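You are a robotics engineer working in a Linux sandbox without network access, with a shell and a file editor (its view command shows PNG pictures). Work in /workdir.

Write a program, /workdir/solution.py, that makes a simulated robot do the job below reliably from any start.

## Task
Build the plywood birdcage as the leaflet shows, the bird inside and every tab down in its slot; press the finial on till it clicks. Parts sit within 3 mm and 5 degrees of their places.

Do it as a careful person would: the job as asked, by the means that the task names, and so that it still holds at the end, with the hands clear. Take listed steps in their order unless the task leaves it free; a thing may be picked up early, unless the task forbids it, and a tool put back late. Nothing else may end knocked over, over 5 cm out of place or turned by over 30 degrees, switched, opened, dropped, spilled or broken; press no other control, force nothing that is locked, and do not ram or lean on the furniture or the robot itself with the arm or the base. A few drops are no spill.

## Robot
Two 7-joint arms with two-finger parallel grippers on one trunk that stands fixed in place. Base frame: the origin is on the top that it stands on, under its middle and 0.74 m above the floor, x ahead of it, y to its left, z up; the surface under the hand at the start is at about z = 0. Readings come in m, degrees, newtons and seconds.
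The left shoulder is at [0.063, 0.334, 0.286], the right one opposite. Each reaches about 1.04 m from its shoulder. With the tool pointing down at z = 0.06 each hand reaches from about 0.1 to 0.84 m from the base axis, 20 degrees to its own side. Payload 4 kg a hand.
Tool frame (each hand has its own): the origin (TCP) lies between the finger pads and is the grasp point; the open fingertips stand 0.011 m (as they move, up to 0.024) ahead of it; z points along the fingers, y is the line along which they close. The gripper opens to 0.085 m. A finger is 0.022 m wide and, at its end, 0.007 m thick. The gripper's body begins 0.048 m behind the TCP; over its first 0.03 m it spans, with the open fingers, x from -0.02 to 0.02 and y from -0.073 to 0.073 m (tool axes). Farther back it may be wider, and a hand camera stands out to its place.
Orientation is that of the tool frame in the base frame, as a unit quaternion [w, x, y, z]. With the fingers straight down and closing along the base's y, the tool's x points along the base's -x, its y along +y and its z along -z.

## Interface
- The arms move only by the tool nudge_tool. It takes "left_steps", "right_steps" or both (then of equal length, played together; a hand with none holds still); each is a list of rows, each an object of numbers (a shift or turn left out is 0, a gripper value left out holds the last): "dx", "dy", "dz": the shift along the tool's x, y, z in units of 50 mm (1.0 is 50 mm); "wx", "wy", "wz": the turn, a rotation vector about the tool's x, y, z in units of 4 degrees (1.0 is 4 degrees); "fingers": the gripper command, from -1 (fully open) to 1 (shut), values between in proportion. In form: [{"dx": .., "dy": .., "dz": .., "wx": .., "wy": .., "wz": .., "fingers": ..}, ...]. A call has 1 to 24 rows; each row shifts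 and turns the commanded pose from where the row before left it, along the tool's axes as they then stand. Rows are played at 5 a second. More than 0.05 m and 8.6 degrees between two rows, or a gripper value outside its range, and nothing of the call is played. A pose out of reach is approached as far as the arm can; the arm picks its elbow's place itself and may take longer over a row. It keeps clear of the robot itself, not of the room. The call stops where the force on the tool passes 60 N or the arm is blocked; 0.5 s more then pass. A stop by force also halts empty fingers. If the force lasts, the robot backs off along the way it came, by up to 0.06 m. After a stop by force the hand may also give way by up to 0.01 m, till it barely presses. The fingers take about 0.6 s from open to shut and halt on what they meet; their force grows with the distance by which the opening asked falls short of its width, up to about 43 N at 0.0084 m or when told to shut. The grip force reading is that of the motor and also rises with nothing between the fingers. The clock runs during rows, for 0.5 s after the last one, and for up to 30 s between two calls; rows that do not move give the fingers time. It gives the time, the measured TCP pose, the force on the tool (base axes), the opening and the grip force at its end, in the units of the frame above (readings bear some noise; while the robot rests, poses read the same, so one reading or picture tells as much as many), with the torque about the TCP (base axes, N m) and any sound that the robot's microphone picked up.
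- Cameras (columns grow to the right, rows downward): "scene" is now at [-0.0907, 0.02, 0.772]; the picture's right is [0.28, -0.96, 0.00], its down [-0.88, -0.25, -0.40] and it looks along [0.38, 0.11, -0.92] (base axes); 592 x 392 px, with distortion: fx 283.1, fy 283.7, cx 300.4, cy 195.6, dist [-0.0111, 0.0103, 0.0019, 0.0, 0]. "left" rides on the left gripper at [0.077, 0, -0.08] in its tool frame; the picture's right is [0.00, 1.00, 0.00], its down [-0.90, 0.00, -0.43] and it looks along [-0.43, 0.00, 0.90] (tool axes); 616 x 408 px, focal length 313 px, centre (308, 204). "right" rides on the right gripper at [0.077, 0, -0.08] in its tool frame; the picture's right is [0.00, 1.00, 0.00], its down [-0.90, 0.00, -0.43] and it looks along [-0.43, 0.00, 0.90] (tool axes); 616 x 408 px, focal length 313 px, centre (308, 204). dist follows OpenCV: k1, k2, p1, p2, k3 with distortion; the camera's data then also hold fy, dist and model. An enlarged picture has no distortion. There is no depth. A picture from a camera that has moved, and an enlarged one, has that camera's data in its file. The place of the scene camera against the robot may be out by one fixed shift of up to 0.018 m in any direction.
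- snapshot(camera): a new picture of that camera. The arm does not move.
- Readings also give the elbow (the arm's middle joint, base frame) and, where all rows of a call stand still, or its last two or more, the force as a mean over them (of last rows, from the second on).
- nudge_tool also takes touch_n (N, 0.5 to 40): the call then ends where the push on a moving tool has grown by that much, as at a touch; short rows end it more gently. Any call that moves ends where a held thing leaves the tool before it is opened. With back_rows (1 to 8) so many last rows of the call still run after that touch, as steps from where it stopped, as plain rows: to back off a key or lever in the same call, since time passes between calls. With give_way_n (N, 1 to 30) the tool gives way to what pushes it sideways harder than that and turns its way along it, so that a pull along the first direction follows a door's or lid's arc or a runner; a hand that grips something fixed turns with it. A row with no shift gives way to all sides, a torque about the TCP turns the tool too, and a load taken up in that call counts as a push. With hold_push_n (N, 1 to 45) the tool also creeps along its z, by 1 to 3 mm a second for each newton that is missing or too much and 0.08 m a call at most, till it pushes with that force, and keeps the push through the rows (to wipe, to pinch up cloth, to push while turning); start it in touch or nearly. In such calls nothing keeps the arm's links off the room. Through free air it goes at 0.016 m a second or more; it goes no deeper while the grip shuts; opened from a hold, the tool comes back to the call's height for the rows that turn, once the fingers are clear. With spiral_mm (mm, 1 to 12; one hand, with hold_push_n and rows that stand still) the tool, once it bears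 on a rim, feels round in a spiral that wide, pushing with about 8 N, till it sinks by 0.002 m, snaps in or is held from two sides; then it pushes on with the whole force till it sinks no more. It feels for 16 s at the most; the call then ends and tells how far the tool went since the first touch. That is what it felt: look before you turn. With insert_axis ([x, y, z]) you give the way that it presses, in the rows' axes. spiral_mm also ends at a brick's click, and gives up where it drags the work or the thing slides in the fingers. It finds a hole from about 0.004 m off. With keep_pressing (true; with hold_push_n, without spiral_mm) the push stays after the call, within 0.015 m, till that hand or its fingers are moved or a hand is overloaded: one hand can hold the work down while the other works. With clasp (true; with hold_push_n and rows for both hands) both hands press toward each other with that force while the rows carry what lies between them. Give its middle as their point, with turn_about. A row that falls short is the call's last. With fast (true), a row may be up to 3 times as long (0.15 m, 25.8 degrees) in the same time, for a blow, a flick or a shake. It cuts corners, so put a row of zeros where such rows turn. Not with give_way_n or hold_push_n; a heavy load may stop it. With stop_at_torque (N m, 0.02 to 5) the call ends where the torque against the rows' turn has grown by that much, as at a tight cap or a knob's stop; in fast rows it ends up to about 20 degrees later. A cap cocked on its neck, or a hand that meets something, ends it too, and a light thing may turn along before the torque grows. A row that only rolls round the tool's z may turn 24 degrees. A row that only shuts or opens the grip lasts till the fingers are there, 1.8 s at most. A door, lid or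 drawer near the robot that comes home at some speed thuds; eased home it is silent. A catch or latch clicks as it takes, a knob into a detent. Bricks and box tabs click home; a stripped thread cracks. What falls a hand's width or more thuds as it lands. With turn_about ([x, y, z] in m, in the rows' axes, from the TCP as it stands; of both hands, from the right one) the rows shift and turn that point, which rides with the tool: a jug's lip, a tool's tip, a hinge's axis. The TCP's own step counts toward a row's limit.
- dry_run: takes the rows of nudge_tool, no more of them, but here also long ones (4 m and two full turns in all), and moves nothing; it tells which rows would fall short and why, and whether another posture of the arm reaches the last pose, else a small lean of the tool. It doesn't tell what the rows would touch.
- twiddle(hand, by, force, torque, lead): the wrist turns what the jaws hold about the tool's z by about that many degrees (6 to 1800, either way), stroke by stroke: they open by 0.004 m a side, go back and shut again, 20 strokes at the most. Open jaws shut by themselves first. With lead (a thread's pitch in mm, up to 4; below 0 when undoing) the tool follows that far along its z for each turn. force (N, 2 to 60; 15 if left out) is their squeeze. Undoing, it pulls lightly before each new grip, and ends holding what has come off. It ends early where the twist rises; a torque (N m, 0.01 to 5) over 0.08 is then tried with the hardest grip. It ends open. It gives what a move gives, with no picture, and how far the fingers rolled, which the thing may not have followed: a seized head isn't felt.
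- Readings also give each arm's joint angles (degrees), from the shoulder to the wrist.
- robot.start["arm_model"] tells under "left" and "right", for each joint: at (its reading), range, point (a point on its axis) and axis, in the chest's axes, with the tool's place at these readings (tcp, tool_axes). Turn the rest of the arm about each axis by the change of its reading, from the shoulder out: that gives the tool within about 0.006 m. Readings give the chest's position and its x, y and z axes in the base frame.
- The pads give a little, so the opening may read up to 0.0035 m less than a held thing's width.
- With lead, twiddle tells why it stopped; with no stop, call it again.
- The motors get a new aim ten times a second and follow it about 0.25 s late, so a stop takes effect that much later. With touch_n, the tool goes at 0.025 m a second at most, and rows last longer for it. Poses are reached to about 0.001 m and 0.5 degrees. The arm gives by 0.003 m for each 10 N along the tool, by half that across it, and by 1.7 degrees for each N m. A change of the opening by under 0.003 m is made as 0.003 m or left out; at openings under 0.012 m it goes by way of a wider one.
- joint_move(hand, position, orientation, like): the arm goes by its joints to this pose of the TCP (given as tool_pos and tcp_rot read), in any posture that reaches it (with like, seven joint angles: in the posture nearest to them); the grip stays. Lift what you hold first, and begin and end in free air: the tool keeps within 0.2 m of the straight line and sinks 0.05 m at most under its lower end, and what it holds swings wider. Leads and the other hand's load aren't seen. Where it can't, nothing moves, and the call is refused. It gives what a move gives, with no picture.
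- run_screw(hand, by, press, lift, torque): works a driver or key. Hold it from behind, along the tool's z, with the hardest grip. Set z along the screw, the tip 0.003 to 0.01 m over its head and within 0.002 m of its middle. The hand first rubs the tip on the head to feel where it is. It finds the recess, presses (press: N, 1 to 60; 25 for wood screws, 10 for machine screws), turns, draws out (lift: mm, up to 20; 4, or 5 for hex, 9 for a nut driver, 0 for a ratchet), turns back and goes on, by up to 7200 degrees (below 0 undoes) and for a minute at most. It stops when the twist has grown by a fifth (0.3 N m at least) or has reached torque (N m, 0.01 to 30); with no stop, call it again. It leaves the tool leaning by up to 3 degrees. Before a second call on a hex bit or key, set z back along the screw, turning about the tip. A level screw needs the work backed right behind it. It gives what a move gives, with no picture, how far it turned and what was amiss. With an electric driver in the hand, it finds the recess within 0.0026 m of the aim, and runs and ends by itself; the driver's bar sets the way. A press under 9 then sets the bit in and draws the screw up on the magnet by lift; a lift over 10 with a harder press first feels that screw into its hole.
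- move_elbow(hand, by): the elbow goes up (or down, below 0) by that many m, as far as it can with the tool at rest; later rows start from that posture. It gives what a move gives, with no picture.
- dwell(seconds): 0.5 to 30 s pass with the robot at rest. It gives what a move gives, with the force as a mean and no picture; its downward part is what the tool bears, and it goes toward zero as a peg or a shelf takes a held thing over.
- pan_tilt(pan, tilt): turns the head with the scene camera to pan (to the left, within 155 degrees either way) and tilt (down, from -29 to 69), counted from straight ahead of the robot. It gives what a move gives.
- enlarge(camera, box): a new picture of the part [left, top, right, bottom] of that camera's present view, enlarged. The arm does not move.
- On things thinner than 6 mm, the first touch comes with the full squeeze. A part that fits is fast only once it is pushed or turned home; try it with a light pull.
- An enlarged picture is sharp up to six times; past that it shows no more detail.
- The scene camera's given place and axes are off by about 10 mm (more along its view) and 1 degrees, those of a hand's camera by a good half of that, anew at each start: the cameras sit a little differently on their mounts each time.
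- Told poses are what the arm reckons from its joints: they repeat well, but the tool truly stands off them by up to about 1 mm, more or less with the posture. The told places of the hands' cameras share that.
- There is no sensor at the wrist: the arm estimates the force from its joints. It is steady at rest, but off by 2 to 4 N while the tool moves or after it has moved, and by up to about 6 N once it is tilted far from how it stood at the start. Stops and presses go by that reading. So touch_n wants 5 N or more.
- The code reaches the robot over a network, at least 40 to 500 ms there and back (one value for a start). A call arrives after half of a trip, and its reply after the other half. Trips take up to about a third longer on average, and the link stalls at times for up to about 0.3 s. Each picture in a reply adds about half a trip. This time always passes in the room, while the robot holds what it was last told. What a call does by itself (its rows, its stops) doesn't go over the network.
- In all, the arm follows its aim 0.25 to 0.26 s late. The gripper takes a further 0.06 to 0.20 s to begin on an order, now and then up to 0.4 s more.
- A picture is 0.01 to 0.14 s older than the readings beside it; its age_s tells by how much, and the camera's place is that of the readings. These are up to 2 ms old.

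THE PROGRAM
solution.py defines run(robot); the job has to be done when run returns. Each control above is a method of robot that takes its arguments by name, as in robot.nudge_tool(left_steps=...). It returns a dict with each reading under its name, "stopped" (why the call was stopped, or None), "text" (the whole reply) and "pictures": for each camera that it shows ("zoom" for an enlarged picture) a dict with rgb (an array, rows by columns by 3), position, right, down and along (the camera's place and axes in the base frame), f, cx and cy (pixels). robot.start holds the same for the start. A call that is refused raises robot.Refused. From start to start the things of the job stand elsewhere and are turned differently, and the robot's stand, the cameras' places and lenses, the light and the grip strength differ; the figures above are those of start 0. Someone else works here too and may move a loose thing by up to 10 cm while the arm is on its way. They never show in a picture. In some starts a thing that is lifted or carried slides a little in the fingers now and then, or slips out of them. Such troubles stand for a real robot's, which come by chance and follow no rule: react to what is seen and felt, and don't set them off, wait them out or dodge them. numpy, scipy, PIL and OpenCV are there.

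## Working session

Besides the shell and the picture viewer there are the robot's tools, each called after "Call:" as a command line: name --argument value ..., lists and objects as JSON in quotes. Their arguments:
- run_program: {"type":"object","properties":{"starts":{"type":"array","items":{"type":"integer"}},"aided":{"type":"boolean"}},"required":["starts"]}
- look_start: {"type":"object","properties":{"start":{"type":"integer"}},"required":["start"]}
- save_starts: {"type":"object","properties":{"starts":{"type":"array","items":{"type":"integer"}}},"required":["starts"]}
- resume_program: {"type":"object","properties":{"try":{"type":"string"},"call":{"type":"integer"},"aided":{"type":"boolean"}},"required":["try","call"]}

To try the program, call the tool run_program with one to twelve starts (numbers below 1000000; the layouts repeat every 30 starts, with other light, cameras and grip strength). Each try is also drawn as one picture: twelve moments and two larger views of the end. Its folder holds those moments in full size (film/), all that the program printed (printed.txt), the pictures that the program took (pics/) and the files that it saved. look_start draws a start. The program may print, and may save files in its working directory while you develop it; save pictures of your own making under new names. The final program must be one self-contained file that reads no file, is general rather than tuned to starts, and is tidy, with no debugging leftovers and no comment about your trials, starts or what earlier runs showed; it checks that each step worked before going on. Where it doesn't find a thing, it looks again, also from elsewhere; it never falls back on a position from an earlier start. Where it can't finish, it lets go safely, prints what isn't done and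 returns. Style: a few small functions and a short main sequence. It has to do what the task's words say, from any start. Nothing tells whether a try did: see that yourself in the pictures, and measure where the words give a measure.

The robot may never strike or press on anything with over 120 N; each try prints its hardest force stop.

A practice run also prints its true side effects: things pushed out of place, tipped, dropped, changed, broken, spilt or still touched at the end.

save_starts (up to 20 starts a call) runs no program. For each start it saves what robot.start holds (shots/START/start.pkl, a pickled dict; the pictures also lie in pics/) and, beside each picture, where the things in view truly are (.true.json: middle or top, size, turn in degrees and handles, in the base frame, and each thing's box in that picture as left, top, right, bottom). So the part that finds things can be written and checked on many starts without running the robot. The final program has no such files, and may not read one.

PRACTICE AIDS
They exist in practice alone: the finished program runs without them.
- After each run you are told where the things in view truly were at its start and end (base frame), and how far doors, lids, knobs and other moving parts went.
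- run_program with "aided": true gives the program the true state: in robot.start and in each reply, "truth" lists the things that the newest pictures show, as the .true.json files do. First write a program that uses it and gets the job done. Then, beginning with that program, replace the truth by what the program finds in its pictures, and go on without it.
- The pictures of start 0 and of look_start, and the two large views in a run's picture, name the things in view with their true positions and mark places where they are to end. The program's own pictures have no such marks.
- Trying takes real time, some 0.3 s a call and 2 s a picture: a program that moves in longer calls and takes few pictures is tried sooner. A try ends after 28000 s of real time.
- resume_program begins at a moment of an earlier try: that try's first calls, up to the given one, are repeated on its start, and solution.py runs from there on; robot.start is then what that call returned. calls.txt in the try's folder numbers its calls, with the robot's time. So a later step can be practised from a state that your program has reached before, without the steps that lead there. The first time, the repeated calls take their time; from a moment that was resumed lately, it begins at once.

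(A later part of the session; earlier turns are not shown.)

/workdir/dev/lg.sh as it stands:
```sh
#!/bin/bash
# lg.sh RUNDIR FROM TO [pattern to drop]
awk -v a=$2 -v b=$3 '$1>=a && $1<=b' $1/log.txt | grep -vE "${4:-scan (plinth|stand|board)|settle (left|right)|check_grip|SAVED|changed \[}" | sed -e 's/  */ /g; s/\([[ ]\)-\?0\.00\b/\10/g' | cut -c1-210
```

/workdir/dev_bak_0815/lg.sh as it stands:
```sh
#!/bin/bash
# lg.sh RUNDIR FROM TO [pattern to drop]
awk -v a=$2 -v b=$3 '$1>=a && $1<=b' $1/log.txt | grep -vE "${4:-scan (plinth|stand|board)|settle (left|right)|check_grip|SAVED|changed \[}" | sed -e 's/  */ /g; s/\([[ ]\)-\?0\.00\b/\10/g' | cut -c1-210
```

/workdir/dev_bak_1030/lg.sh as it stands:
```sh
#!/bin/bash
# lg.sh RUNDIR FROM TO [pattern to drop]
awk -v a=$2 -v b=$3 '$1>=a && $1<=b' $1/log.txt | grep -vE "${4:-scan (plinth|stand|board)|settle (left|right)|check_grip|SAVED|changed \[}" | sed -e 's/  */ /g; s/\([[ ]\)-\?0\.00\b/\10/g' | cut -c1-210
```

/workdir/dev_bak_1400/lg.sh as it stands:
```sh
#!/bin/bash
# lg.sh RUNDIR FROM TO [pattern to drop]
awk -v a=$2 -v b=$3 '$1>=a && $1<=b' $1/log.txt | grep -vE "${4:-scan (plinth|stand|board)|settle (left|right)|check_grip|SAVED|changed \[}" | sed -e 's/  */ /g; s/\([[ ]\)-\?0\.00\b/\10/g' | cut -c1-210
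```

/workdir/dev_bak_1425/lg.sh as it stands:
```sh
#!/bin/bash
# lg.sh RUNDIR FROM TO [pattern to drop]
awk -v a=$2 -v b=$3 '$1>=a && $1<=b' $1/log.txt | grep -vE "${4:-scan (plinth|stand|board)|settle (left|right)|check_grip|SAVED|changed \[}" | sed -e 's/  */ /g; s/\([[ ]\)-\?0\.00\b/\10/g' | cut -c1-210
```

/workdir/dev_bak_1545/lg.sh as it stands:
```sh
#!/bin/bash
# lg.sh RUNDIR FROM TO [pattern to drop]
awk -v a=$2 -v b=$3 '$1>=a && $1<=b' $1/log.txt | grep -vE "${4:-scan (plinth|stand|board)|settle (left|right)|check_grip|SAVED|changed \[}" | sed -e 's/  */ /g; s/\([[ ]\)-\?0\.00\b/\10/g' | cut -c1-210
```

Call:
run_program --starts '[5,8,310,311,314,317,318,320,325,326,328,303]' --aided true

```text
start 5: the program ran to its end; ended at 798 s after 375 calls; force stops 0; side effects: none; picture: runs/044_start5/film.png
truly, at the start (base frame, m): cage plinth middle [0.304, 0.067, 0.009], turned -48.0 degrees; cage door middle [0.175, 0.228, 0.06], turned -77.0 degrees; cage side middle [0.233, 0.242, 0.06], turned -77.0 degrees; cage side middle [0.292, 0.255, 0.06], turned -77.0 degrees; cage side middle [0.35, 0.269, 0.06], turned -77.0 degrees; yellow bird middle [0.248, -0.113, 0.04], turned -77.0 degrees; roof frame middle [0.166, -0.158, 0.025], turned -77.0 degrees; slotted arch middle [0.308, -0.126, 0.035], turned -77.0 degrees; spiked arch middle [0.366, -0.112, 0.04], turned -77.0 degrees; yellow finial middle [0.156, 0.004, 0.008], turned 49.0 degrees; birdcage leaflet middle [0.553, 0.067, 0.133], turned -99.0 degrees; parts board middle [0.247, -0.14, 0.011], turned -77.0 degrees; slotted stand middle [0.263, 0.248, 0.009], turned -77.0 degrees; dark arm middle [0.338, -0.368, 0.008], turned 0.0 degrees; masking tape middle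 [0.623, -0.328, 0.013], turned -90.0 degrees; tape dispenser middle [0.628, 0.53, 0.036], turned -76.0 degrees
truly, at the end (base frame, m): cage plinth middle [0.304, 0.066, 0.009], turned -48.0 degrees; cage door middle [0.273, 0.038, 0.06], turned -48.0 degrees; cage side middle [0.333, 0.035, 0.06], turned -138.0 degrees; cage side middle [0.277, 0.097, 0.06], turned 42.0 degrees; cage side middle [0.336, 0.094, 0.06], turned -48.0 degrees; yellow bird middle [0.304, 0.066, 0.044], turned -48.0 degrees; roof frame middle [0.305, 0.066, 0.111], turned -48.0 degrees; slotted arch middle [0.304, 0.066, 0.135], turned -48.0 degrees; spiked arch middle [0.305, 0.066, 0.14], turned -138.0 degrees; yellow finial middle [0.305, 0.066, 0.176], turned 178.0 degrees; winder foot middle [0.318, -0.673, 0.01], turned -90.0 degrees; button tin middle [0.333, 0.6, 0.008], turned -110.0 degrees; ribbon reel middle [0.218, 0.6, 0.008], turned -75.0 degrees; cross foot middle [0.318, -0.498, 0.01], turned 0.0 degrees; pink mailer right inner wall middle [0.244, 0.726, 0.002], turned to 0.0 degrees (shut 90.0, open 0.0); tall peg middle [0.443, -0.853, 0.057], turned -90.0 degrees
truly, parts that move: pink mailer right outer wall turns from 90 (shut) to 0 (open) degrees: -0 at the start, -0 to -0 on the way, -0 at the end; pink mailer right front ear turns from 90 (shut) to 0 (open) degrees: -0 at the start, -0 to -0 on the way, -0 at the end; pink mailer back wall turns from 90 (shut) to 0 (open) degrees: -0 at the start, -0 to -0 on the way, -0 at the end; pink mailer right inner wall turns from 90 (shut) to 0 (open) degrees: 0 at the start, 0 to 0 on the way, 0 at the end; pink mailer right wall top turns from 90 (shut) to 0 (open) degrees: -0 at the start, -0 to -0 on the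 way, -0 at the end
Setback: a part slipped out of the left hand.
Setback: a part slipped out of the right hand.
ALL DONE True

start 8: the program ran to its end; ended at 886 s after 389 calls; force stops 0; side effects: none; picture: runs/044_start8/film.png
truly, at the start (base frame, m): cage plinth middle [0.308, 0.079, 0.009], turned 82.0 degrees; cage door middle [0.147, 0.239, 0.06], turned -93.0 degrees; cage side middle [0.207, 0.236, 0.06], turned -93.0 degrees; cage side middle [0.267, 0.233, 0.06], turned -93.0 degrees; cage side middle [0.327, 0.23, 0.06], turned -93.0 degrees; yellow bird middle [0.239, -0.107, 0.04], turned -66.0 degrees; roof frame middle [0.167, -0.167, 0.025], turned -66.0 degrees; slotted arch middle [0.3, -0.109, 0.035], turned -66.0 degrees; spiked arch middle [0.355, -0.085, 0.04], turned -66.0 degrees; yellow finial middle [0.527, -0.227, 0.008], turned 61.0 degrees; birdcage leaflet middle [0.521, 0.022, 0.133], turned -89.0 degrees; slotted stand middle [0.237, 0.235, 0.009], turned -93.0 degrees; parts board middle [0.243, -0.134, 0.011], turned -66.0 degrees
truly, at the end (base frame, m): cage plinth middle [0.309, 0.077, 0.009], turned 82.0 degrees; cage door middle [0.267, 0.083, 0.06], turned -98.0 degrees; cage side middle [0.303, 0.036, 0.06], turned -8.0 degrees; cage side middle [0.314, 0.119, 0.06], turned -8.0 degrees; cage side middle [0.35, 0.071, 0.06], turned -98.0 degrees; yellow bird middle [0.309, 0.078, 0.044], turned -98.0 degrees; roof frame middle [0.308, 0.077, 0.111], turned -98.0 degrees; slotted arch middle [0.308, 0.077, 0.135], turned -98.0 degrees; spiked arch middle [0.308, 0.077, 0.14], turned -8.0 degrees; yellow finial middle [0.308, 0.077, 0.176], turned 11.0 degrees; winder foot middle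 [0.318, -0.673, 0.01], turned -90.0 degrees; button tin middle [0.333, 0.6, 0.008], turned -110.0 degrees; ribbon reel middle [0.218, 0.6, 0.008], turned -75.0 degrees; cross foot middle [0.318, -0.498, 0.01], turned 0.0 degrees; pink mailer right inner wall middle [0.244, 0.726, 0.002], turned to 0.0 degrees (shut 90.0, open 0.0); pink mailer right back ear middle [0.32, 0.793, 0.002], turned to 0.0 degrees (shut 90.0, open 0.0)
truly, parts that move: pink mailer right inner wall turns from 90 (shut) to 0 (open) degrees: 0 at the start, 0 to 0 on the way, 0 at the end; pink mailer right wall top turns from 90 (shut) to 0 (open) degrees: -0 at the start, -0 to -0 on the way, -0 at the end; pink mailer right outer wall turns from 90 (shut) to 0 (open) degrees: -0 at the start, -0 to -0 on the way, -0 at the end; pink mailer right back ear turns from 90 (shut) to 0 (open) degrees: 0 at the start, 0 to 0 on the way, 0 at the end
Setback: a part slipped out of the right hand.
ALL DONE True

start 310: the program ran to its end; ended at 903 s after 401 calls; force stops 0; side effects: none; picture: runs/044_start310/film.png
truly, at the start (base frame, m): cage plinth middle [0.213, 0.035, 0.009], turned 90.0 degrees; cage door middle [0.258, 0.238, 0.06], turned -109.0 degrees; cage side middle [0.315, 0.219, 0.06], turned -109.0 degrees; cage side middle [0.371, 0.2, 0.06], turned -109.0 degrees; cage side middle [0.428, 0.18, 0.06], turned -109.0 degrees; yellow bird middle [0.253, -0.17, 0.04], turned -80.0 degrees; roof frame middle [0.168, -0.211, 0.025], turned -80.0 degrees; slotted arch middle [0.311, -0.186, 0.035], turned -80.0 degrees; spiked arch middle [0.37, -0.175, 0.04], turned -80.0 degrees; yellow finial middle [0.424, 0.026, 0.008], turned 25.0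 degrees; slotted stand middle [0.343, 0.209, 0.009], turned -109.0 degrees; birdcage leaflet middle [0.591, 0.042, 0.133], turned -89.0 degrees; parts board middle [0.25, -0.197, 0.011], turned -80.0 degrees; tape dispenser middle [0.628, 0.53, 0.036], turned -76.0 degrees; dark arm middle [0.338, -0.368, 0.008], turned 0.0 degrees; masking tape middle [0.623, -0.328, 0.013], turned -90.0 degrees
truly, at the end (base frame, m): cage plinth middle [0.213, 0.031, 0.009], turned 90.0 degrees; cage door middle [0.171, 0.031, 0.06], turned -90.0 degrees; cage side middle [0.213, -0.011, 0.06], turned 0.0 degrees; cage side middle [0.214, 0.073, 0.06], turned 180.0 degrees; cage side middle [0.255, 0.031, 0.06], turned -90.0 degrees; yellow bird middle [0.213, 0.032, 0.044], turned -90.0 degrees; roof frame middle [0.213, 0.031, 0.111], turned -90.0 degrees; slotted arch middle [0.213, 0.031, 0.135], turned -90.0 degrees; spiked arch middle [0.213, 0.031, 0.14], turned 0.0 degrees; yellow finial middle [0.213, 0.031, 0.176], turned -130.0 degrees; winder foot middle [0.318, -0.673, 0.01], turned -90.0 degrees; button tin middle [0.333, 0.6, 0.008], turned -110.0 degrees; ribbon reel middle [0.218, 0.6, 0.008], turned -75.0 degrees; cross foot middle [0.318, -0.498, 0.01], turned 0.0 degrees; pink mailer right inner wall middle [0.244, 0.726, 0.002], turned to 0.0 degrees (shut 90.0, open 0.0); pink mailer right back ear middle [0.321, 0.793, 0.002], turned to 0.0 degrees (shut 90.0, open 0.0)
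truly, parts that move: pink mailer right inner wall turns from 90 (shut) to 0 (open) degrees: 0 at the start, 0 to 0 on the way, 0 at the end; pink mailer right outer wall turns from 90 (shut) to 0 (open) degrees: -0 at the start, -0 to -0 on the way, -0 at the end; pink mailer right front ear turns from 90 (shut) to 0 (open) degrees: -0 at the start, -0 to -0 on the way, -0 at the end; pink mailer right back ear turns from 90 (shut) to 0 (open) degrees: 0 at the start, 0 to 0 on the way, 0 at the end
ALL DONE True

start 311: the program ran to its end; ended at 823 s after 389 calls; force stops 0; side effects: none; picture: runs/044_start311/film.png
truly, at the start (base frame, m): cage plinth middle [0.327, 0.02, 0.009], turned 155.0 degrees; cage door middle [0.237, 0.18, 0.06], turned -90.0 degrees; cage side middle [0.297, 0.18, 0.06], turned -90.0 degrees; cage side middle [0.357, 0.179, 0.06], turned -90.0 degrees; cage side middle [0.417, 0.179, 0.06], turned -90.0 degrees; yellow bird middle [0.297, -0.134, 0.04], turned -94.0 degrees; roof frame middle [0.206, -0.154, 0.025], turned -94.0 degrees; slotted arch middle [0.35, -0.163, 0.035], turned -94.0 degrees; spiked arch middle [0.41, -0.167, 0.04], turned -94.0 degrees; yellow finial middle [0.381, -0.145, 0.023], turned 142.0 degrees; birdcage leaflet middle [0.576, -0.02, 0.133], turned -89.0 degrees; parts board middle [0.288, -0.159, 0.011], turned -94.0 degrees; slotted stand middle [0.327, 0.179, 0.009], turned -90.0 degrees; dark arm middle [0.338, -0.368, 0.008], turned 0.0 degrees; masking tape middle [0.623, -0.328, 0.013], turned -90.0 degrees; pale arm middle [0.338, -0.433, 0.008], turned 0.0 degrees
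truly, at the end (base frame, m): cage plinth middle [0.329, 0.021, 0.009], turned 154.0 degrees; cage door middle [0.291, 0.04, 0.06], turned -116.0 degrees; cage side middle [0.311, -0.017, 0.06], turned -26.0 degrees; cage side middle [0.347, 0.059, 0.06], turned -26.0 degrees; cage side middle [0.367, 0.003, 0.06], turned -116.0 degrees; yellow bird middle [0.329, 0.022, 0.044], turned -116.0 degrees; roof frame middle [0.329, 0.022, 0.111], turned -116.0 degrees; slotted arch middle [0.329, 0.022, 0.135], turned -116.0 degrees; spiked arch middle [0.329, 0.022, 0.14], turned 154.0 degrees; yellow finial middle [0.329, 0.022, 0.176], turned -104.0 degrees; button tin middle [0.333, 0.6, 0.008], turned -110.0 degrees; winder foot middle [0.318, -0.673, 0.01], turned -90.0 degrees; ribbon reel middle [0.218, 0.6, 0.008], turned -75.0 degrees; cross foot middle [0.318, -0.498, 0.01], turned 0.0 degrees; pink mailer right inner wall middle [0.244, 0.726, 0.002], turned to 0.0 degrees (shut 90.0, open 0.0); skein winder leaflet middle [0.597, -0.673, 0.133], turned -90.0 degrees
truly, parts that move: pink mailer right inner wall turns from 90 (shut) to 0 (open) degrees: 0 at the start, 0 to 0 on the way, 0 at the end; pink mailer right outer wall turns from 90 (shut) to 0 (open) degrees: -0 at the start, -0 to -0 on the way, -0 at the end; pink mailer right front ear turns from 90 (shut) to 0 (open) degrees: -0 at the start, -0 to -0 on the way, -0 at the end
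ALL DONE True

start 314: the program ran to its end; ended at 836 s after 380 calls; force stops 0; side effects: none; picture: runs/044_start314/film.png
truly, at the start (base frame, m): cage plinth middle [0.325, 0.03, 0.009], turned -37.0 degrees; cage door middle [0.223, 0.202, 0.06], turned -90.0 degrees; cage side middle [0.283, 0.202, 0.06], turned -90.0 degrees; cage side middle [0.343, 0.201, 0.06], turned -90.0 degrees; cage side middle [0.403, 0.201, 0.06], turned -90.0 degrees; yellow bird middle [0.332, -0.136, 0.04], turned -85.0 degrees; roof frame middle [0.245, -0.17, 0.025], turned -85.0 degrees; slotted arch middle [0.389, -0.157, 0.035], turned -85.0 degrees; spiked arch middle [0.449, -0.152, 0.04], turned -85.0 degrees; yellow finial middle [0.39, -0.283, 0.008], turned 21.0 degrees; slotted stand middle [0.313, 0.201, 0.009], turned -90.0 degrees; birdcage leaflet middle [0.595, 0.037, 0.133], turned -90.0 degrees; parts board middle [0.327, -0.163, 0.011], turned -85.0 degrees; dark arm middle [0.338, -0.368, 0.008], turned 0.0 degrees; masking tape middle [0.623, -0.328, 0.013], turned -90.0 degrees; pale arm middle [0.338, -0.433, 0.008], turned 0.0 degrees
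truly, at the end (base frame, m): cage plinth middle [0.326, 0.03, 0.009], turned -37.0 degrees; cage door middle [0.293, 0.055, 0.06], turned -127.0 degrees; cage side middle [0.301, -0.004, 0.06], turned -37.0 degrees; cage side middle [0.352, 0.064, 0.06], turned -37.0 degrees; cage side middle [0.36, 0.005, 0.06], turned 53.0 degrees; yellow bird middle [0.327, 0.031, 0.044], turned -127.0 degrees; roof frame middle [0.326, 0.03, 0.111], turned 53.0 degrees; slotted arch middle [0.326, 0.03, 0.135], turned -127.0 degrees; spiked arch middle [0.326, 0.03, 0.14], turned 143.0 degrees; yellow finial middle [0.326, 0.03, 0.176], turned -112.0 degrees; winder foot middle [0.318, -0.673, 0.01], turned -90.0 degrees; button tin middle [0.333, 0.6, 0.008], turned -110.0 degrees; ribbon reel middle [0.218, 0.6, 0.008], turned -75.0 degrees; cross foot middle [0.318, -0.498, 0.01], turned 0.0 degrees; pink mailer right inner wall middle [0.244, 0.726, 0.002], turned to 0.0 degrees (shut 90.0, open 0.0); pink mailer right wall top middle [0.244, 0.755, 0.002], turned to -0.0 degrees (shut 90.0, open 0.0)
truly, parts that move: pink mailer right inner wall turns from 90 (shut) to 0 (open) degrees: 0 at the start, 0 to 0 on the way, 0 at the end; pink mailer right wall top turns from 90 (shut) to 0 (open) degrees: -0 at the start, -0 to -0 on the way, -0 at the end; pink mailer right back ear turns from 90 (shut) to 0 (open) degrees: 0 at the start, 0 to 0 on the way, 0 at the end
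ALL DONE True

start 317: the program ran to its end; ended at 1460 s after 353 calls; force stops 0; side effects: none; picture: runs/044_start317/film.png
truly, at the start (base frame, m): cage plinth middle [0.323, -0.008, 0.009], turned 84.0 degrees; cage door middle [0.251, 0.162, 0.06], turned -82.0 degrees; cage side middle [0.311, 0.17, 0.06], turned -82.0 degrees; cage side middle [0.37, 0.178, 0.06], turned -82.0 degrees; cage side middle [0.429, 0.187, 0.06], turned -82.0 degrees; yellow bird middle [0.381, -0.158, 0.04], turned -80.0 degrees; roof frame middle [0.297, -0.199, 0.025], turned -80.0 degrees; slotted arch middle [0.44, -0.174, 0.035], turned -80.0 degrees; spiked arch middle [0.499, -0.163, 0.04], turned -80.0 degrees; yellow finial middle [0.417, -0.312, 0.008], turned -37.0 degrees; parts board middle [0.378, -0.185, 0.011], turned -80.0 degrees; slotted stand middle [0.34, 0.174, 0.009], turned -82.0 degrees; birdcage leaflet middle [0.651, 0.007, 0.133], turned -90.0 degrees; dark arm middle [0.388, -0.368, 0.008], turned 0.0 degrees; pale arm middle [0.388, -0.433, 0.008], turned 0.0 degrees; masking tape middle [0.673, -0.328, 0.013], turned -90.0 degrees
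truly, at the end (base frame, m): cage plinth middle [0.323, -0.009, 0.009], turned 84.0 degrees; cage door middle [0.282, -0.004, 0.06], turned -96.0 degrees; cage side middle [0.319, -0.05, 0.06], turned -6.0 degrees; cage side middle [0.339, 0.081, 0.051], turned -96.0 degrees; cage side middle [0.433, 0.187, 0.06], turned -82.0 degrees; yellow bird middle [0.324, -0.008, 0.044], turned -96.0 degrees; roof frame middle [0.297, -0.199, 0.025], turned -80.0 degrees; slotted arch middle [0.44, -0.174, 0.035], turned -80.0 degrees; spiked arch middle [0.499, -0.163, 0.04], turned -80.0 degrees; yellow finial middle [0.489, 0.031, 0.014], turned -134.0 degrees; slotted stand middle [0.343, 0.175, 0.009], turned -82.0 degrees; winder foot middle [0.368, -0.673, 0.01], turned -90.0 degrees; birdcage leaflet middle [0.651, 0.007, 0.133], turned -90.0 degrees; cross foot middle [0.368, -0.498, 0.01], turned 0.0 degrees; parts board middle [0.378, -0.185, 0.011], turned -80.0 degrees; pale arm middle [0.388, -0.433, 0.008], turned 0.0 degrees
truly, parts that move: pink mailer right front ear turns from 90 (shut) to 0 (open) degrees: -0 at the start, -0 to -0 on the way, -0 at the end
Setback: a part slipped out of the left hand.
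Setback: the side is not where it was.
Setback: no hand can take the side.
Setback: no hand can take the side.
Setback: no hand can take the side.
OVER TIME

start 318: the program ran to its end; ended at 843 s after 390 calls; force stops 0; side effects: none; picture: runs/044_start318/film.png
truly, at the start (base frame, m): cage plinth middle [0.304, 0.039, 0.009], turned -148.0 degrees; cage door middle [0.197, 0.208, 0.06], turned -80.0 degrees; cage side middle [0.256, 0.219, 0.06], turned -80.0 degrees; cage side middle [0.315, 0.229, 0.06], turned -80.0 degrees; cage side middle [0.375, 0.239, 0.06], turned -80.0 degrees; yellow bird middle [0.322, -0.142, 0.04], turned -91.0 degrees; roof frame middle [0.232, -0.167, 0.025], turned -91.0 degrees; slotted arch middle [0.377, -0.168, 0.035], turned -91.0 degrees; spiked arch middle [0.437, -0.169, 0.04], turned -91.0 degrees; yellow finial middle [0.321, -0.261, 0.008], turned 102.0 degrees; parts board middle [0.315, -0.168, 0.011], turned -91.0 degrees; birdcage leaflet middle [0.579, 0.043, 0.133], turned -92.0 degrees; slotted stand middle [0.286, 0.224, 0.009], turned -80.0 degrees; dark arm middle [0.338, -0.368, 0.008], turned 0.0 degrees; tape dispenser middle [0.628, 0.53, 0.036], turned -76.0 degrees; masking tape middle [0.623, -0.328, 0.013], turned -90.0 degrees
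truly, at the end (base frame, m): cage plinth middle [0.304, 0.038, 0.009], turned -149.0 degrees; cage door middle [0.268, 0.017, 0.06], turned -59.0 degrees; cage side middle [0.326, 0.002, 0.06], turned 31.0 degrees; cage side middle [0.282, 0.074, 0.06], turned -149.0 degrees; cage side middle [0.34, 0.06, 0.06], turned 121.0 degrees; yellow bird middle [0.303, 0.039, 0.044], turned -59.0 degrees; roof frame middle [0.304, 0.038, 0.111], turned 121.0 degrees; slotted arch middle [0.304, 0.039, 0.135], turned 121.0 degrees; spiked arch middle [0.304, 0.038, 0.14], turned -149.0 degrees; yellow finial middle [0.304, 0.039, 0.176], turned -73.0 degrees; winder foot middle [0.318, -0.673, 0.01], turned -90.0 degrees; button tin middle [0.333, 0.6, 0.008], turned -110.0 degrees; ribbon reel middle [0.218, 0.6, 0.008], turned -75.0 degrees; cross foot middle [0.318, -0.498, 0.01], turned 0.0 degrees; pink mailer right inner wall middle [0.244, 0.726, 0.002], turned to 0.0 degrees (shut 90.0, open 0.0); tall peg middle [0.443, -0.853, 0.057], turned -90.0 degrees
truly, parts that move: pink mailer right inner wall turns from 90 (shut) to 0 (open) degrees: 0 at the start, 0 to 0 on the way, 0 at the end; pink mailer right outer wall turns from 90 (shut) to 0 (open) degrees: -0 at the start, -0 to -0 on the way, -0 at the end
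ALL DONE True

start 320: the program ran to its end; ended at 863 s after 390 calls; force stops 0; side effects: none; picture: runs/044_start320/film.png
truly, at the start (base frame, m): cage plinth middle [0.423, -0.023, 0.009], turned 34.0 degrees; cage door middle [0.234, 0.292, 0.06], turned -126.0 degrees; cage side middle [0.282, 0.257, 0.06], turned -126.0 degrees; cage side middle [0.331, 0.222, 0.06], turned -126.0 degrees; cage side middle [0.38, 0.187, 0.06], turned -126.0 degrees; yellow bird middle [0.293, -0.181, 0.04], turned -95.0 degrees; roof frame middle [0.201, -0.199, 0.025], turned -95.0 degrees; slotted arch middle [0.346, -0.212, 0.035], turned -95.0 degrees; spiked arch middle [0.405, -0.217, 0.04], turned -95.0 degrees; yellow finial middle [0.514, -0.265, 0.008], turned -5.0 degrees; dark arm middle [0.388, -0.368, 0.008], turned 0.0 degrees; slotted stand middle [0.307, 0.24, 0.009], turned -126.0 degrees; masking tape middle [0.673, -0.328, 0.013], turned -90.0 degrees; birdcage leaflet middle [0.647, 0.017, 0.133], turned -90.0 degrees; parts board middle [0.283, -0.206, 0.011], turned -95.0 degrees; pale arm middle [0.388, -0.433, 0.008], turned 0.0 degrees
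truly, at the end (base frame, m): cage plinth middle [0.423, -0.023, 0.009], turned 34.0 degrees; cage door middle [0.389, -0.047, 0.06], turned 124.0 degrees; cage side middle [0.447, -0.058, 0.06], turned -145.0 degrees; cage side middle [0.399, 0.012, 0.06], turned -146.0 degrees; cage side middle [0.458, 0.001, 0.06], turned -56.0 degrees; yellow bird middle [0.422, -0.022, 0.044], turned -55.0 degrees; roof frame middle [0.423, -0.023, 0.111], turned 125.0 degrees; slotted arch middle [0.423, -0.023, 0.135], turned 125.0 degrees; spiked arch middle [0.423, -0.023, 0.14], turned -145.0 degrees; yellow finial middle [0.423, -0.023, 0.176], turned 103.0 degrees; ribbon reel middle [0.268, 0.6, 0.008], turned -75.0 degrees; winder foot middle [0.368, -0.673, 0.01], turned -90.0 degrees; button tin middle [0.383, 0.6, 0.008], turned -110.0 degrees; pink mailer right inner wall middle [0.294, 0.726, 0.002], turned to 0.0 degrees (shut 90.0, open 0.0); pink mailer right wall top middle [0.294, 0.755, 0.002], turned to -0.0 degrees (shut 90.0, open 0.0); cross foot middle [0.368, -0.498, 0.01], turned 0.0 degrees
truly, parts that move: pink mailer right front ear turns from 90 (shut) to 0 (open) degrees: -0 at the start, -0 to -0 on the way, -0 at the end; pink mailer front wall turns from 90 (shut) to 0 (open) degrees: 0 at the start, 0 to 0 on the way, 0 at the end; pink mailer right inner wall turns from 90 (shut) to 0 (open) degrees: 0 at the start, 0 to 0 on the way, 0 at the end; pink mailer right wall top turns from 90 (shut) to 0 (open) degrees: -0 at the start, -0 to -0 on the way, -0 at the end
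ALL DONE True

start 325: the program ran to its end; ended at 836 s after 380 calls; force stops 0; side effects: none; picture: runs/044_start325/film.png
truly, at the start (base frame, m): cage plinth middle [0.222, 0.029, 0.009], turned -102.0 degrees; cage door middle [0.171, 0.228, 0.06], turned -100.0 degrees; cage side middle [0.23, 0.217, 0.06], turned -100.0 degrees; cage side middle [0.289, 0.206, 0.06], turned -100.0 degrees; cage side middle [0.348, 0.196, 0.06], turned -100.0 degrees; yellow bird middle [0.28, -0.128, 0.04], turned -94.0 degrees; roof frame middle [0.188, -0.147, 0.025], turned -94.0 degrees; slotted arch middle [0.332, -0.158, 0.035], turned -94.0 degrees; spiked arch middle [0.392, -0.163, 0.04], turned -94.0 degrees; yellow finial middle [0.463, 0.023, 0.008], turned 29.0 degrees; birdcage leaflet middle [0.599, -0.007, 0.133], turned -89.0 degrees; tape dispenser middle [0.628, 0.53, 0.036], turned -76.0 degrees; parts board middle [0.27, -0.153, 0.011], turned -94.0 degrees; dark arm middle [0.338, -0.368, 0.008], turned 0.0 degrees; masking tape middle [0.623, -0.328, 0.013], turned -90.0 degrees; slotted stand middle [0.26, 0.212, 0.009], turned -100.0 degrees
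truly, at the end (base frame, m): cage plinth middle [0.223, 0.029, 0.009], turned -102.0 degrees; cage door middle [0.182, 0.038, 0.06], turned -103.0 degrees; cage side middle [0.214, -0.012, 0.06], turned -13.0 degrees; cage side middle [0.232, 0.07, 0.06], turned -12.0 degrees; cage side middle [0.264, 0.019, 0.06], turned -103.0 degrees; yellow bird middle [0.223, 0.03, 0.044], turned -102.0 degrees; roof frame middle [0.223, 0.028, 0.111], turned -103.0 degrees; slotted arch middle [0.223, 0.028, 0.135], turned -102.0 degrees; spiked arch middle [0.224, 0.028, 0.14], turned -12.0 degrees; yellow finial middle [0.224, 0.028, 0.176], turned 131.0 degrees; winder foot middle [0.318, -0.673, 0.01], turned -90.0 degrees; button tin middle [0.333, 0.6, 0.008], turned -110.0 degrees; ribbon reel middle [0.218, 0.6, 0.008], turned -75.0 degrees; cross foot middle [0.318, -0.498, 0.01], turned 0.0 degrees; pink mailer right inner wall middle [0.244, 0.726, 0.002], turned to 0.0 degrees (shut 90.0, open 0.0); skein winder leaflet middle [0.597, -0.673, 0.133], turned -90.0 degrees
truly, parts that move: pink mailer right inner wall turns from 90 (shut) to 0 (open) degrees: 0 at the start, 0 to 0 on the way, 0 at the end; pink mailer right wall top turns from 90 (shut) to 0 (open) degrees: -0 at the start, -0 to -0 on the way, -0 at the end; pink mailer right back ear turns from 90 (shut) to 0 (open) degrees: 0 at the start, 0 to 0 on the way, 0 at the end; pink mailer right outer wall turns from 90 (shut) to 0 (open) degrees: -0 at the start, -0 to -0 on the way, -0 at the end; pink mailer right lid wing turns from 90 (shut) to 0 (open) degrees: 0 at the start, 0 to 0 on the way, 0 at the end
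ALL DONE True

start 326: the program ran to its end; ended at 834 s after 381 calls; force stops 0; side effects: none; picture: runs/044_start326/film.png
truly, at the start (base frame, m): cage plinth middle [0.229, 0.058, 0.009], turned -36.0 degrees; cage door middle [0.263, 0.214, 0.06], turned -91.0 degrees; cage side middle [0.323, 0.214, 0.06], turned -91.0 degrees; cage side middle [0.383, 0.213, 0.06], turned -91.0 degrees; cage side middle [0.443, 0.212, 0.06], turned -91.0 degrees; yellow bird middle [0.261, -0.089, 0.04], turned -92.0 degrees; roof frame middle [0.17, -0.112, 0.025], turned -92.0 degrees; slotted arch middle [0.315, -0.117, 0.035], turned -92.0 degrees; spiked arch middle [0.375, -0.12, 0.04], turned -92.0 degrees; yellow finial middle [0.428, 0.044, 0.008], turned 62.0 degrees; birdcage leaflet middle [0.592, 0.045, 0.133], turned -91.0 degrees; slotted stand middle [0.353, 0.213, 0.009], turned -91.0 degrees; parts board middle [0.253, -0.115, 0.011], turned -92.0 degrees; dark arm middle [0.338, -0.368, 0.008], turned 0.0 degrees; masking tape middle [0.623, -0.328, 0.013], turned -90.0 degrees; tape dispenser middle [0.628, 0.53, 0.036], turned -76.0 degrees
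truly, at the end (base frame, m): cage plinth middle [0.228, 0.059, 0.009], turned -37.0 degrees; cage door middle [0.195, 0.084, 0.06], turned -127.0 degrees; cage side middle [0.203, 0.025, 0.06], turned -37.0 degrees; cage side middle [0.253, 0.092, 0.06], turned -37.0 degrees; cage side middle [0.262, 0.033, 0.06], turned -127.0 degrees; yellow bird middle [0.229, 0.06, 0.044], turned -126.0 degrees; roof frame middle [0.228, 0.059, 0.111], turned -127.0 degrees; slotted arch middle [0.229, 0.059, 0.135], turned -127.0 degrees; spiked arch middle [0.228, 0.059, 0.14], turned -37.0 degrees; yellow finial middle [0.228, 0.059, 0.176], turned -144.0 degrees; winder foot middle [0.318, -0.673, 0.01], turned -90.0 degrees; button tin middle [0.333, 0.6, 0.008], turned -110.0 degrees; ribbon reel middle [0.218, 0.6, 0.008], turned -75.0 degrees; cross foot middle [0.318, -0.498, 0.01], turned 0.0 degrees; skein winder leaflet middle [0.597, -0.673, 0.133], turned -90.0 degrees; pale arm middle [0.338, -0.433, 0.008], turned 0.0 degrees
truly, parts that move: pink mailer right inner wall turns from 90 (shut) to 0 (open) degrees: 0 at the start, 0 to 0 on the way, 0 at the end; pink mailer right outer wall turns from 90 (shut) to 0 (open) degrees: -0 at the start, -0 to -0 on the way, -0 at the end; pink mailer right lid wing turns from 90 (shut) to 0 (open) degrees: 0 at the start, 0 to 0 on the way, 0 at the end
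ALL DONE True

start 328: the program ran to its end; ended at 876 s after 370 calls; force stops 0; side effects: none; picture: runs/044_start328/film.png
truly, at the start (base frame, m): cage plinth middle [0.207, 0.057, 0.009], turned 125.0 degrees; cage door middle [0.262, 0.223, 0.06], turned -67.0 degrees; cage side middle [0.317, 0.246, 0.06], turned -67.0 degrees; cage side middle [0.372, 0.27, 0.06], turned -67.0 degrees; cage side middle [0.428, 0.293, 0.06], turned -67.0 degrees; yellow bird middle [0.368, -0.101, 0.04], turned -90.0 degrees; roof frame middle [0.278, -0.128, 0.025], turned -90.0 degrees; slotted arch middle [0.423, -0.127, 0.035], turned -90.0 degrees; spiked arch middle [0.483, -0.126, 0.04], turned -90.0 degrees; yellow finial middle [0.461, -0.034, 0.008], turned 171.0 degrees; slotted stand middle [0.345, 0.258, 0.009], turned -67.0 degrees; parts board middle [0.361, -0.127, 0.011], turned -90.0 degrees; birdcage leaflet middle [0.626, 0.028, 0.133], turned -93.0 degrees; dark arm middle [0.388, -0.318, 0.008], turned 0.0 degrees
truly, at the end (base frame, m): cage plinth middle [0.206, 0.057, 0.009], turned 125.0 degrees; cage door middle [0.171, 0.033, 0.06], turned -55.0 degrees; cage side middle [0.229, 0.022, 0.06], turned 35.0 degrees; cage side middle [0.182, 0.091, 0.06], turned 35.0 degrees; cage side middle [0.241, 0.081, 0.06], turned -55.0 degrees; yellow bird middle [0.205, 0.058, 0.044], turned -55.0 degrees; roof frame middle [0.206, 0.057, 0.111], turned 125.0 degrees; slotted arch middle [0.206, 0.057, 0.135], turned 125.0 degrees; spiked arch middle [0.206, 0.057, 0.14], turned -145.0 degrees; yellow finial middle [0.206, 0.057, 0.176], turned 114.0 degrees; ribbon reel middle [0.268, 0.65, 0.008], turned -75.0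 degrees; winder foot middle [0.368, -0.623, 0.01], turned -90.0 degrees; button tin middle [0.383, 0.65, 0.008], turned -110.0 degrees; red peg middle [0.433, -0.803, 0.031], turned -90.0 degrees; tall peg middle [0.493, -0.803, 0.057], turned -90.0 degrees; tall peg middle [0.433, -0.858, 0.057], turned -90.0 degrees
truly, parts that move: pink mailer right outer wall turns from 90 (shut) to 0 (open) degrees: -0 at the start, -0 to -0 on the way, -0 at the end; pink mailer right front ear turns from 90 (shut) to 0 (open) degrees: -0 at the start, -0 to -0 on the way, -0 at the end
ALL DONE True

start 303: the program ran to its end; ended at 1452 s after 506 calls; force stops 0; side effects: none; picture: runs/044_start303/film.png
truly, at the start (base frame, m): cage plinth middle [0.268, 0.013, 0.009], turned 155.0 degrees; cage door middle [0.159, 0.269, 0.06], turned -109.0 degrees; cage side middle [0.215, 0.25, 0.06], turned -109.0 degrees; cage side middle [0.272, 0.231, 0.06], turned -109.0 degrees; cage side middle [0.329, 0.212, 0.06], turned -109.0 degrees; yellow bird middle [0.237, -0.172, 0.04], turned -86.0 degrees; roof frame middle [0.149, -0.204, 0.025], turned -86.0 degrees; slotted arch middle [0.294, -0.194, 0.035], turned -86.0 degrees; spiked arch middle [0.354, -0.19, 0.04], turned -86.0 degrees; yellow finial middle [0.461, -0.059, 0.008], turned -44.0 degrees; birdcage leaflet middle [0.595, -0.029, 0.133], turned -90.0 degrees; parts board middle [0.231, -0.198, 0.011], turned -86.0 degrees; masking tape middle [0.623, -0.328, 0.013], turned -90.0 degrees; dark arm middle [0.338, -0.368, 0.008], turned 0.0 degrees; slotted stand middle [0.244, 0.24, 0.009], turned -109.0 degrees; pale arm middle [0.338, -0.433, 0.008], turned 0.0 degrees
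truly, at the end (base frame, m): cage plinth middle [0.269, 0.013, 0.009], turned 155.0 degrees; cage door middle [0.159, 0.269, 0.06], turned -109.0 degrees; cage side middle [0.215, 0.25, 0.06], turned -109.0 degrees; cage side middle [0.272, 0.231, 0.06], turned -109.0 degrees; cage side middle [0.329, 0.212, 0.06], turned -109.0 degrees; yellow bird middle [0.27, 0.014, 0.044], turned -114.0 degrees; roof frame middle [0.149, -0.204, 0.025], turned -86.0 degrees; slotted arch middle [0.294, -0.194, 0.035], turned -86.0 degrees; spiked arch middle [0.354, -0.19, 0.04], turned -86.0 degrees; yellow finial middle [0.411, -0.011, 0.014], turned 133.0 degrees; parts board middle [0.231, -0.198, 0.011], turned -86.0 degrees; button tin middle [0.333, 0.6, 0.008], turned -110.0 degrees; ribbon reel middle [0.218, 0.6, 0.008], turned -75.0 degrees; pink mailer right lid wing middle [0.399, 0.804, 0.002], turned to 0.0 degrees (shut 90.0, open 0.0); pink mailer right front ear middle [0.167, 0.793, 0.002], turned to -0.0 degrees (shut 90.0, open 0.0); slotted stand middle [0.244, 0.24, 0.009], turned -109.0 degrees
truly, parts that move: pink mailer right outer wall turns from 90 (shut) to 0 (open) degrees: -0 at the start, -0 to -0 on the way, -0 at the end; pink mailer right front ear turns from 90 (shut) to 0 (open) degrees: -0 at the start, -0 to -0 on the way, -0 at the end; pink mailer back wall turns from 90 (shut) to 0 (open) degrees: -0 at the start, -0 to -0 on the way, -0 at the end; pink mailer right inner wall turns from 90 (shut) to 0 (open) degrees: 0 at the start, 0 to 0 on the way, 0 at the end; pink mailer right back ear turns from 90 (shut) to 0 (open) degrees: 0 at the start, 0 to 0 on the way, 0 at the end; pink mailer right lid wing turns from 90 (shut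) to 0 (open) degrees: 0 at the start, 0 to 0 on the way, 0 at the end
Setback: a part slipped out of the left hand.
Setback: the bird is not in its place.
Setback: a part slipped out of the right hand.
Setback: the bird is not in its place.
Setback: the door has been moved.
Setback: the door has been moved.
Setback: the door has been moved.
Setback: the door has been moved.
Setback: the door has been moved.
Setback: the door has been moved.
Setback: the door has been moved.
Setback: the door has been moved.
Setback: the door has been moved.
Setback: the door has been moved.
Setback: the door has been moved.
Setback: the door has been moved.
Setback: the door has been moved.
OVER TIME
```

```bash
cd /workdir; cat /tmp/fin.txt | cut -d'|' -f1,2,3 | awk -F'|' '{split($1,a," "); print a[1], $2, "|", $3}' | paste - - ; n=$(grep -m1 "has been moved" runs/044_start303/log.txt | awk '{print $1}'); bash dev/lg.sh runs/044_start303 $((n-8)) 520 | grep -E "plan|best stand" | cut -c1-130 | head -24
```

```text
0  R5 a9 a8 a9  |  a3 b3 a3 R7 39	1  R7 R5 a9 a9  |  a9 R5 a8 a9 46
2  a9 R8 R9 R9  |  a9 R8 R9 R9 36	3  a8 a2 R7 a2  |  a8 a2 a8 a2 47
4  a7 R7 R3 a7  |  a7 a9 a7 R4 69	5  R6 R3 a6 a5  |  a5 a6 a5 R6 55
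6  a8 R8 R6 R6  |  a3 R8 a4 a8 56	7  R8 a9 a8 a9  |  a5 a3 a3 R7 52
8  c6 a6 c9 R9  |  c6 a6 c9 R9 258	9  a2 a7 R6 R9  |  a4 a9 R6 R9 57
10  a9 a9 R7 R7  |  a9 R5 a9 R7 45	11  a6 c9 a4 c9  |  a8 a8 R8 R9 87
12  R7 a9 a8 R9  |  R7 R8 a8 R9 60	13  R6 R6 R9 R7  |  R6 R6 R9 R7 26
14  R6 a9 R4 R9  |  R6 R9 R4 R9 43	15  R4 a8 R6 R3  |  a4 a8 a4 a5 65
16  a7 R7 R3 a9  |  a7 a2 a7 R3 48	17  R4 a9 R4 R9  |  R4 R9 R4 R9 55
18  b6 a6 b7 R6  |  b7 R8 b8 R6 99	19  R8 a6 a8 R7  |  R8 R9 a8 R7 54
20  a9 R6 a9 R9  |  a9 R6 R7 R9 43	21  R9 a8 a7 R8  |  R9 R7 a7 R8 82
22  a9 a2 R6 a2  |  a9 a2 R3 a2 73	23  a9 R6 R8 R7  |  a9 R7 R8 R9 65
24  c8 a4 c8 a4  |  c4 a4 c4 R5 88	25  a7 a3 R7 a3  |  a7 a3 a8 a3 85
26  a9 a9 R4 R4  |  a9 R5 a9 R4 49	27  a8 c9 a9 c9  |  R4 b4 a6 b2 92
28  b9 R7 b9 a9  |  b9 R7 b9 R5 71	29  R9 R9 a8 a9  |  a8 R9 a3 a9 67
328 926 plan job NONE calls 0
328 926 plan job door right k7 seat [231.35 31.11 18.13 -0.01 0.02 65.15] on plinth calls 0
334 943 best stand [0.93 0.93] moved 7.4 [242.87 239.99 -0.08 -0.02 -0.02 -108.55]
341 962 best stand [0.56 0.54] moved 7.5 [245.62 233.05 -0.35 -0.01 0 -108.02]
341 962 plan job NONE calls 0
341 962 plan job door right k7 seat [231.35 31.11 18.13 -0.01 0.02 65.15] on plinth calls 0
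347 983 best stand [0.92 0.92] moved 7.4 [242.82 239.86 -0.31 -0.03 -0.01 -108.66]
354 1002 best stand [0.56 0.55] moved 7.3 [245.62 233.09 -0.35 -0.01 0 -107.92]
354 1002 plan job NONE calls 0
354 1002 plan job door right k7 seat [231.35 31.11 18.13 -0.01 0.02 65.15] on plinth calls 0
360 1022 best stand [0.93 0.93] moved 7.2 [243.08 239.78 -0.18 -0.01 0 -108.70]
368 1042 best stand [0.55 0.54] moved 7.2 [245.48 232.98 -0.33 -0.01 0 -108.00]
368 1042 plan job NONE calls 0
368 1042 plan job door right k7 seat [231.35 31.11 18.13 -0.01 0.02 65.15] on plinth calls 0
374 1062 best stand [0.93 0.93] moved 7.0 [242.99 239.53 -0.31 -0.02 -0.03 -108.62]
382 1082 best stand [0.56 0.56] moved 7.0 [245.51 233.02 -0.38 -0.01 0 -107.97]
382 1082 plan job NONE calls 0
382 1082 plan job door right k7 seat [231.35 31.11 18.13 -0.01 0.02 65.15] on plinth calls 0
388 1102 best stand [0.94 0.94] moved 7.0 [243.22 239.60 -0.43 -0.01 -0.02 -108.65]
396 1122 best stand [0.56 0.55] moved 7.1 [245.71 233.00 -0.31 -0.01 0 -108.00]
396 1122 plan job NONE calls 0
396 1122 plan job door right k7 seat [231.35 31.11 18.13 -0.01 0.02 65.15] on plinth calls 0
402 1142 best stand [0.93 0.93] moved 7.3 [242.99 239.74 -0.19 -0.02 -0.01 -108.65]
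409 1161 best stand [0.54 0.53] moved 7.3 [246.44 233.37 -0.41 -0.01 0 -107.68]
```

```bash
cd /workdir; n=$(grep -m1 "left the tool" runs/044_start317/log.txt | awk '{print $1}'); bash dev/lg.sh runs/044_start317 $((n-12)) 520 | grep -vE "^[0-9]+ [0-9]+ (scan|fit) |best (board|plinth)|NONE|settle" | cut -c1-200 | head -60
```

```text
199 499 plan job side left k6 seat [327.77 33.76 18.73 0 -0.06 -6.18] on plinth calls 0
199 499 pick side
202 510 best stand [0.80 0.79] moved 2.2 [342.03 173.30 0.52 -0.01 0 -81.87]
204 513 best stand [0.86] moved 1.4 [342.32 174.69 0.78 -0.02 0 -81.96]
204 513 best side [0.99] moved 1.2 [373.26 179.08 18.73 0.78 0.03 -82.11]
205 514 grasp side
208 520 = gap 0.0041 inhand [-0.74 0 -0.96 0 0.10 0] J [26, 33, -21, 105, 28, 66, -161] TRUE side-est [0.18 -0.02 -0.72] yaw -82.0 tilt 1 calls 3
208 520 insert side
209 523 ! nudge_tool heard: thud | stopped in row 9 (left hand): the held thing left the tool; the commanded pose is now the measured one [[-1.0, 0.6, -0.7]] []
209 523 TROUBLE a part slipped out of the left hand
209 523 regroup
214 531 best stand [0.84 0.84] moved 5.8 [347.66 172.33 0.14 0 0 -83.27]
214 531 search side
215 531 changes [[0.36, 0.08], [0.36, 0.13], [0.31, 0.08], [0.41, 0.09], [0.35, 0.03], [0.4, 0.04]] TRUE side-est [74.13 25.46 -160.95] yaw -82.0 tilt 0
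218 542 best side [0 0 0 0] moved 0.0 [349.96 79.75 -25.78 -12.95 -4.92 -109.02]
220 554 best side [0 0 0 0] moved 0.0 [349.96 129.75 -25.78 -12.95 -4.92 -109.02]
222 566 best side [0 0 0 0] moved 0.0 [299.96 79.75 -25.78 -12.95 -4.92 -109.02]
224 577 best side [0 0 0 0] moved 0.0 [348.83 161.28 180.17 -12.95 -4.92 -109.02]
226 589 best side [0 0 0 0] moved 0.0 [317.68 33.51 19.95 -12.95 -4.92 -109.02]
228 600 best side [0 0 0 0] moved 0.0 [339.84 106.07 19.97 -12.95 -4.92 -109.02]
230 611 best side [0 0 0 0] moved 0.0 [362.01 178.63 19.99 -12.95 -4.92 -109.02]
232 623 best side [0.85 0.85 0.82 0.78] moved 145.8 [389.77 93.68 113.78 -157.49 -28.55 -3.19]
234 655 best side [0] moved 0.0 [389.77 93.68 113.78 -157.49 -28.55 -3.19]
236 658 best side [0.71 0.68 0.56 0.56] moved 54.6 [311.10 71.34 34.75 -89.42 -67.44 -16.62]
238 689 best side [0] moved 0.0 [311.10 71.34 34.75 -89.42 -67.44 -16.62]
240 692 best side [0.87 0.86 0.86 0.85] moved 127.8 [381.01 103.33 88.60 -138.39 61.76 46.01]
242 724 best side [0] moved 0.0 [381.01 103.33 88.60 -138.39 61.76 46.01]
244 727 best side [0.74 0.62 0.62 0.58] moved 241.6 [314.86 142.28 9.92 -20.99 0.13 -80.28]
246 759 best side [0.54] moved 2.1 [315.04 140.23 9.48 -19.63 -0.22 -80.61]
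246 759 plan job side left k2 seat [327.77 33.76 18.73 0 -0.06 -6.18] on plinth calls 0
246 759 pick side
250 774 best side [0] moved 0.0 [315.04 140.23 9.48 -19.63 -0.22 -80.61]
250 774 TROUBLE the side is not where it was
250 774 regroup
254 782 best stand [0.84 0.84] moved 5.8 [347.69 172.44 0.13 0 0 -83.32]
254 782 search side
255 782 changes [[0.35, 0.09], [0.38, 0.05], [0.4, 0.1], [0.32, 0.05], [0.35, 0.14], [0.3, 0.1]] TRUE side-est [10.06 -61.69 1.96] yaw -96.0 tilt 78
257 792 best side [0 0 0 0] moved 0.0 [336.11 87.55 -24.56 -19.63 -0.22 -80.61]
259 804 best side [0 0 0 0] moved 0.0 [366.11 47.55 -24.56 -19.63 -0.22 -80.61]
261 816 best side [0 0 0 0] moved 0.0 [386.11 97.55 -24.56 -19.63 -0.22 -80.61]
263 828 best side [0 0 0 0] moved 0.0 [315.04 140.23 9.48 -19.63 -0.22 -80.61]
265 840 best side [0 0 0 0] moved 0.0 [313.83 31.31 21.17 -19.63 -0.22 -80.61]
267 852 best side [0 0 0 0] moved 0.0 [335.99 103.87 21.19 -19.63 -0.22 -80.61]
269 865 best side [0 0 0 0] moved 0.0 [358.15 176.43 21.21 -19.63 -0.22 -80.61]
271 878 best side [0.84 0.84 0.82 0.82] moved 129.0 [380.71 102.21 95.56 -162.51 -3.51 6.84]
273 910 best side [0] moved 0.0 [380.71 102.21 95.56 -162.51 -3.51 6.84]
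275 912 best side [0.44 0.40 0.36 0.35] moved 0.0 [379.07 37.18 54.98 -162.51 -3.51 6.84]
277 945 best side [0.95 0.91 0.87 0.85] moved 56.6 [429.01 113.07 95.41 -164.80 -0.22 8.05]
279 977 best side [0] moved 0.0 [429.01 113.07 95.41 -164.80 -0.22 8.05]
281 979 best side [0.79 0.76 0.73 0.72] moved 51.0 [353.00 98.43 120.80 -164.47 -5.55 74.02]
283 1011 best side [0.42] moved 4.5 [356.63 101.05 121.41 -163.92 1.61 75.09]
283 1011 regroup
287 1032 best stand [0.84 0.84] moved 5.8 [347.68 172.42 0.11 0 0 -83.27]
287 1032 search side
288 1032 changes [[0.36, 0.09], [0.33, 0.05], [0.39, 0.05], [0.31, 0.1], [0.39, 0.13], [0.34, 0.14]] TRUE side-est [-6.10 -21.95 -30.07] yaw -96.0 tilt 78
290 1041 best side [0 0 0 0] moved 0.0 [371.53 88.10 55.34 -163.92 1.61 75.09]
292 1053 best side [0 0 0 0] moved 0.0 [341.53 48.10 55.34 -163.92 1.61 75.09]
294 1065 best side [0 0 0 0] moved 0.0 [401.53 48.10 55.34 -163.92 1.61 75.09]
296 1076 best side [0 0 0 0] moved 0.0 [356.63 101.05 121.41 -163.92 1.61 75.09]
299 1088 best side [0 0 0 0] moved 0.0 [339.26 31.87 101.07 -163.92 1.61 75.09]
```

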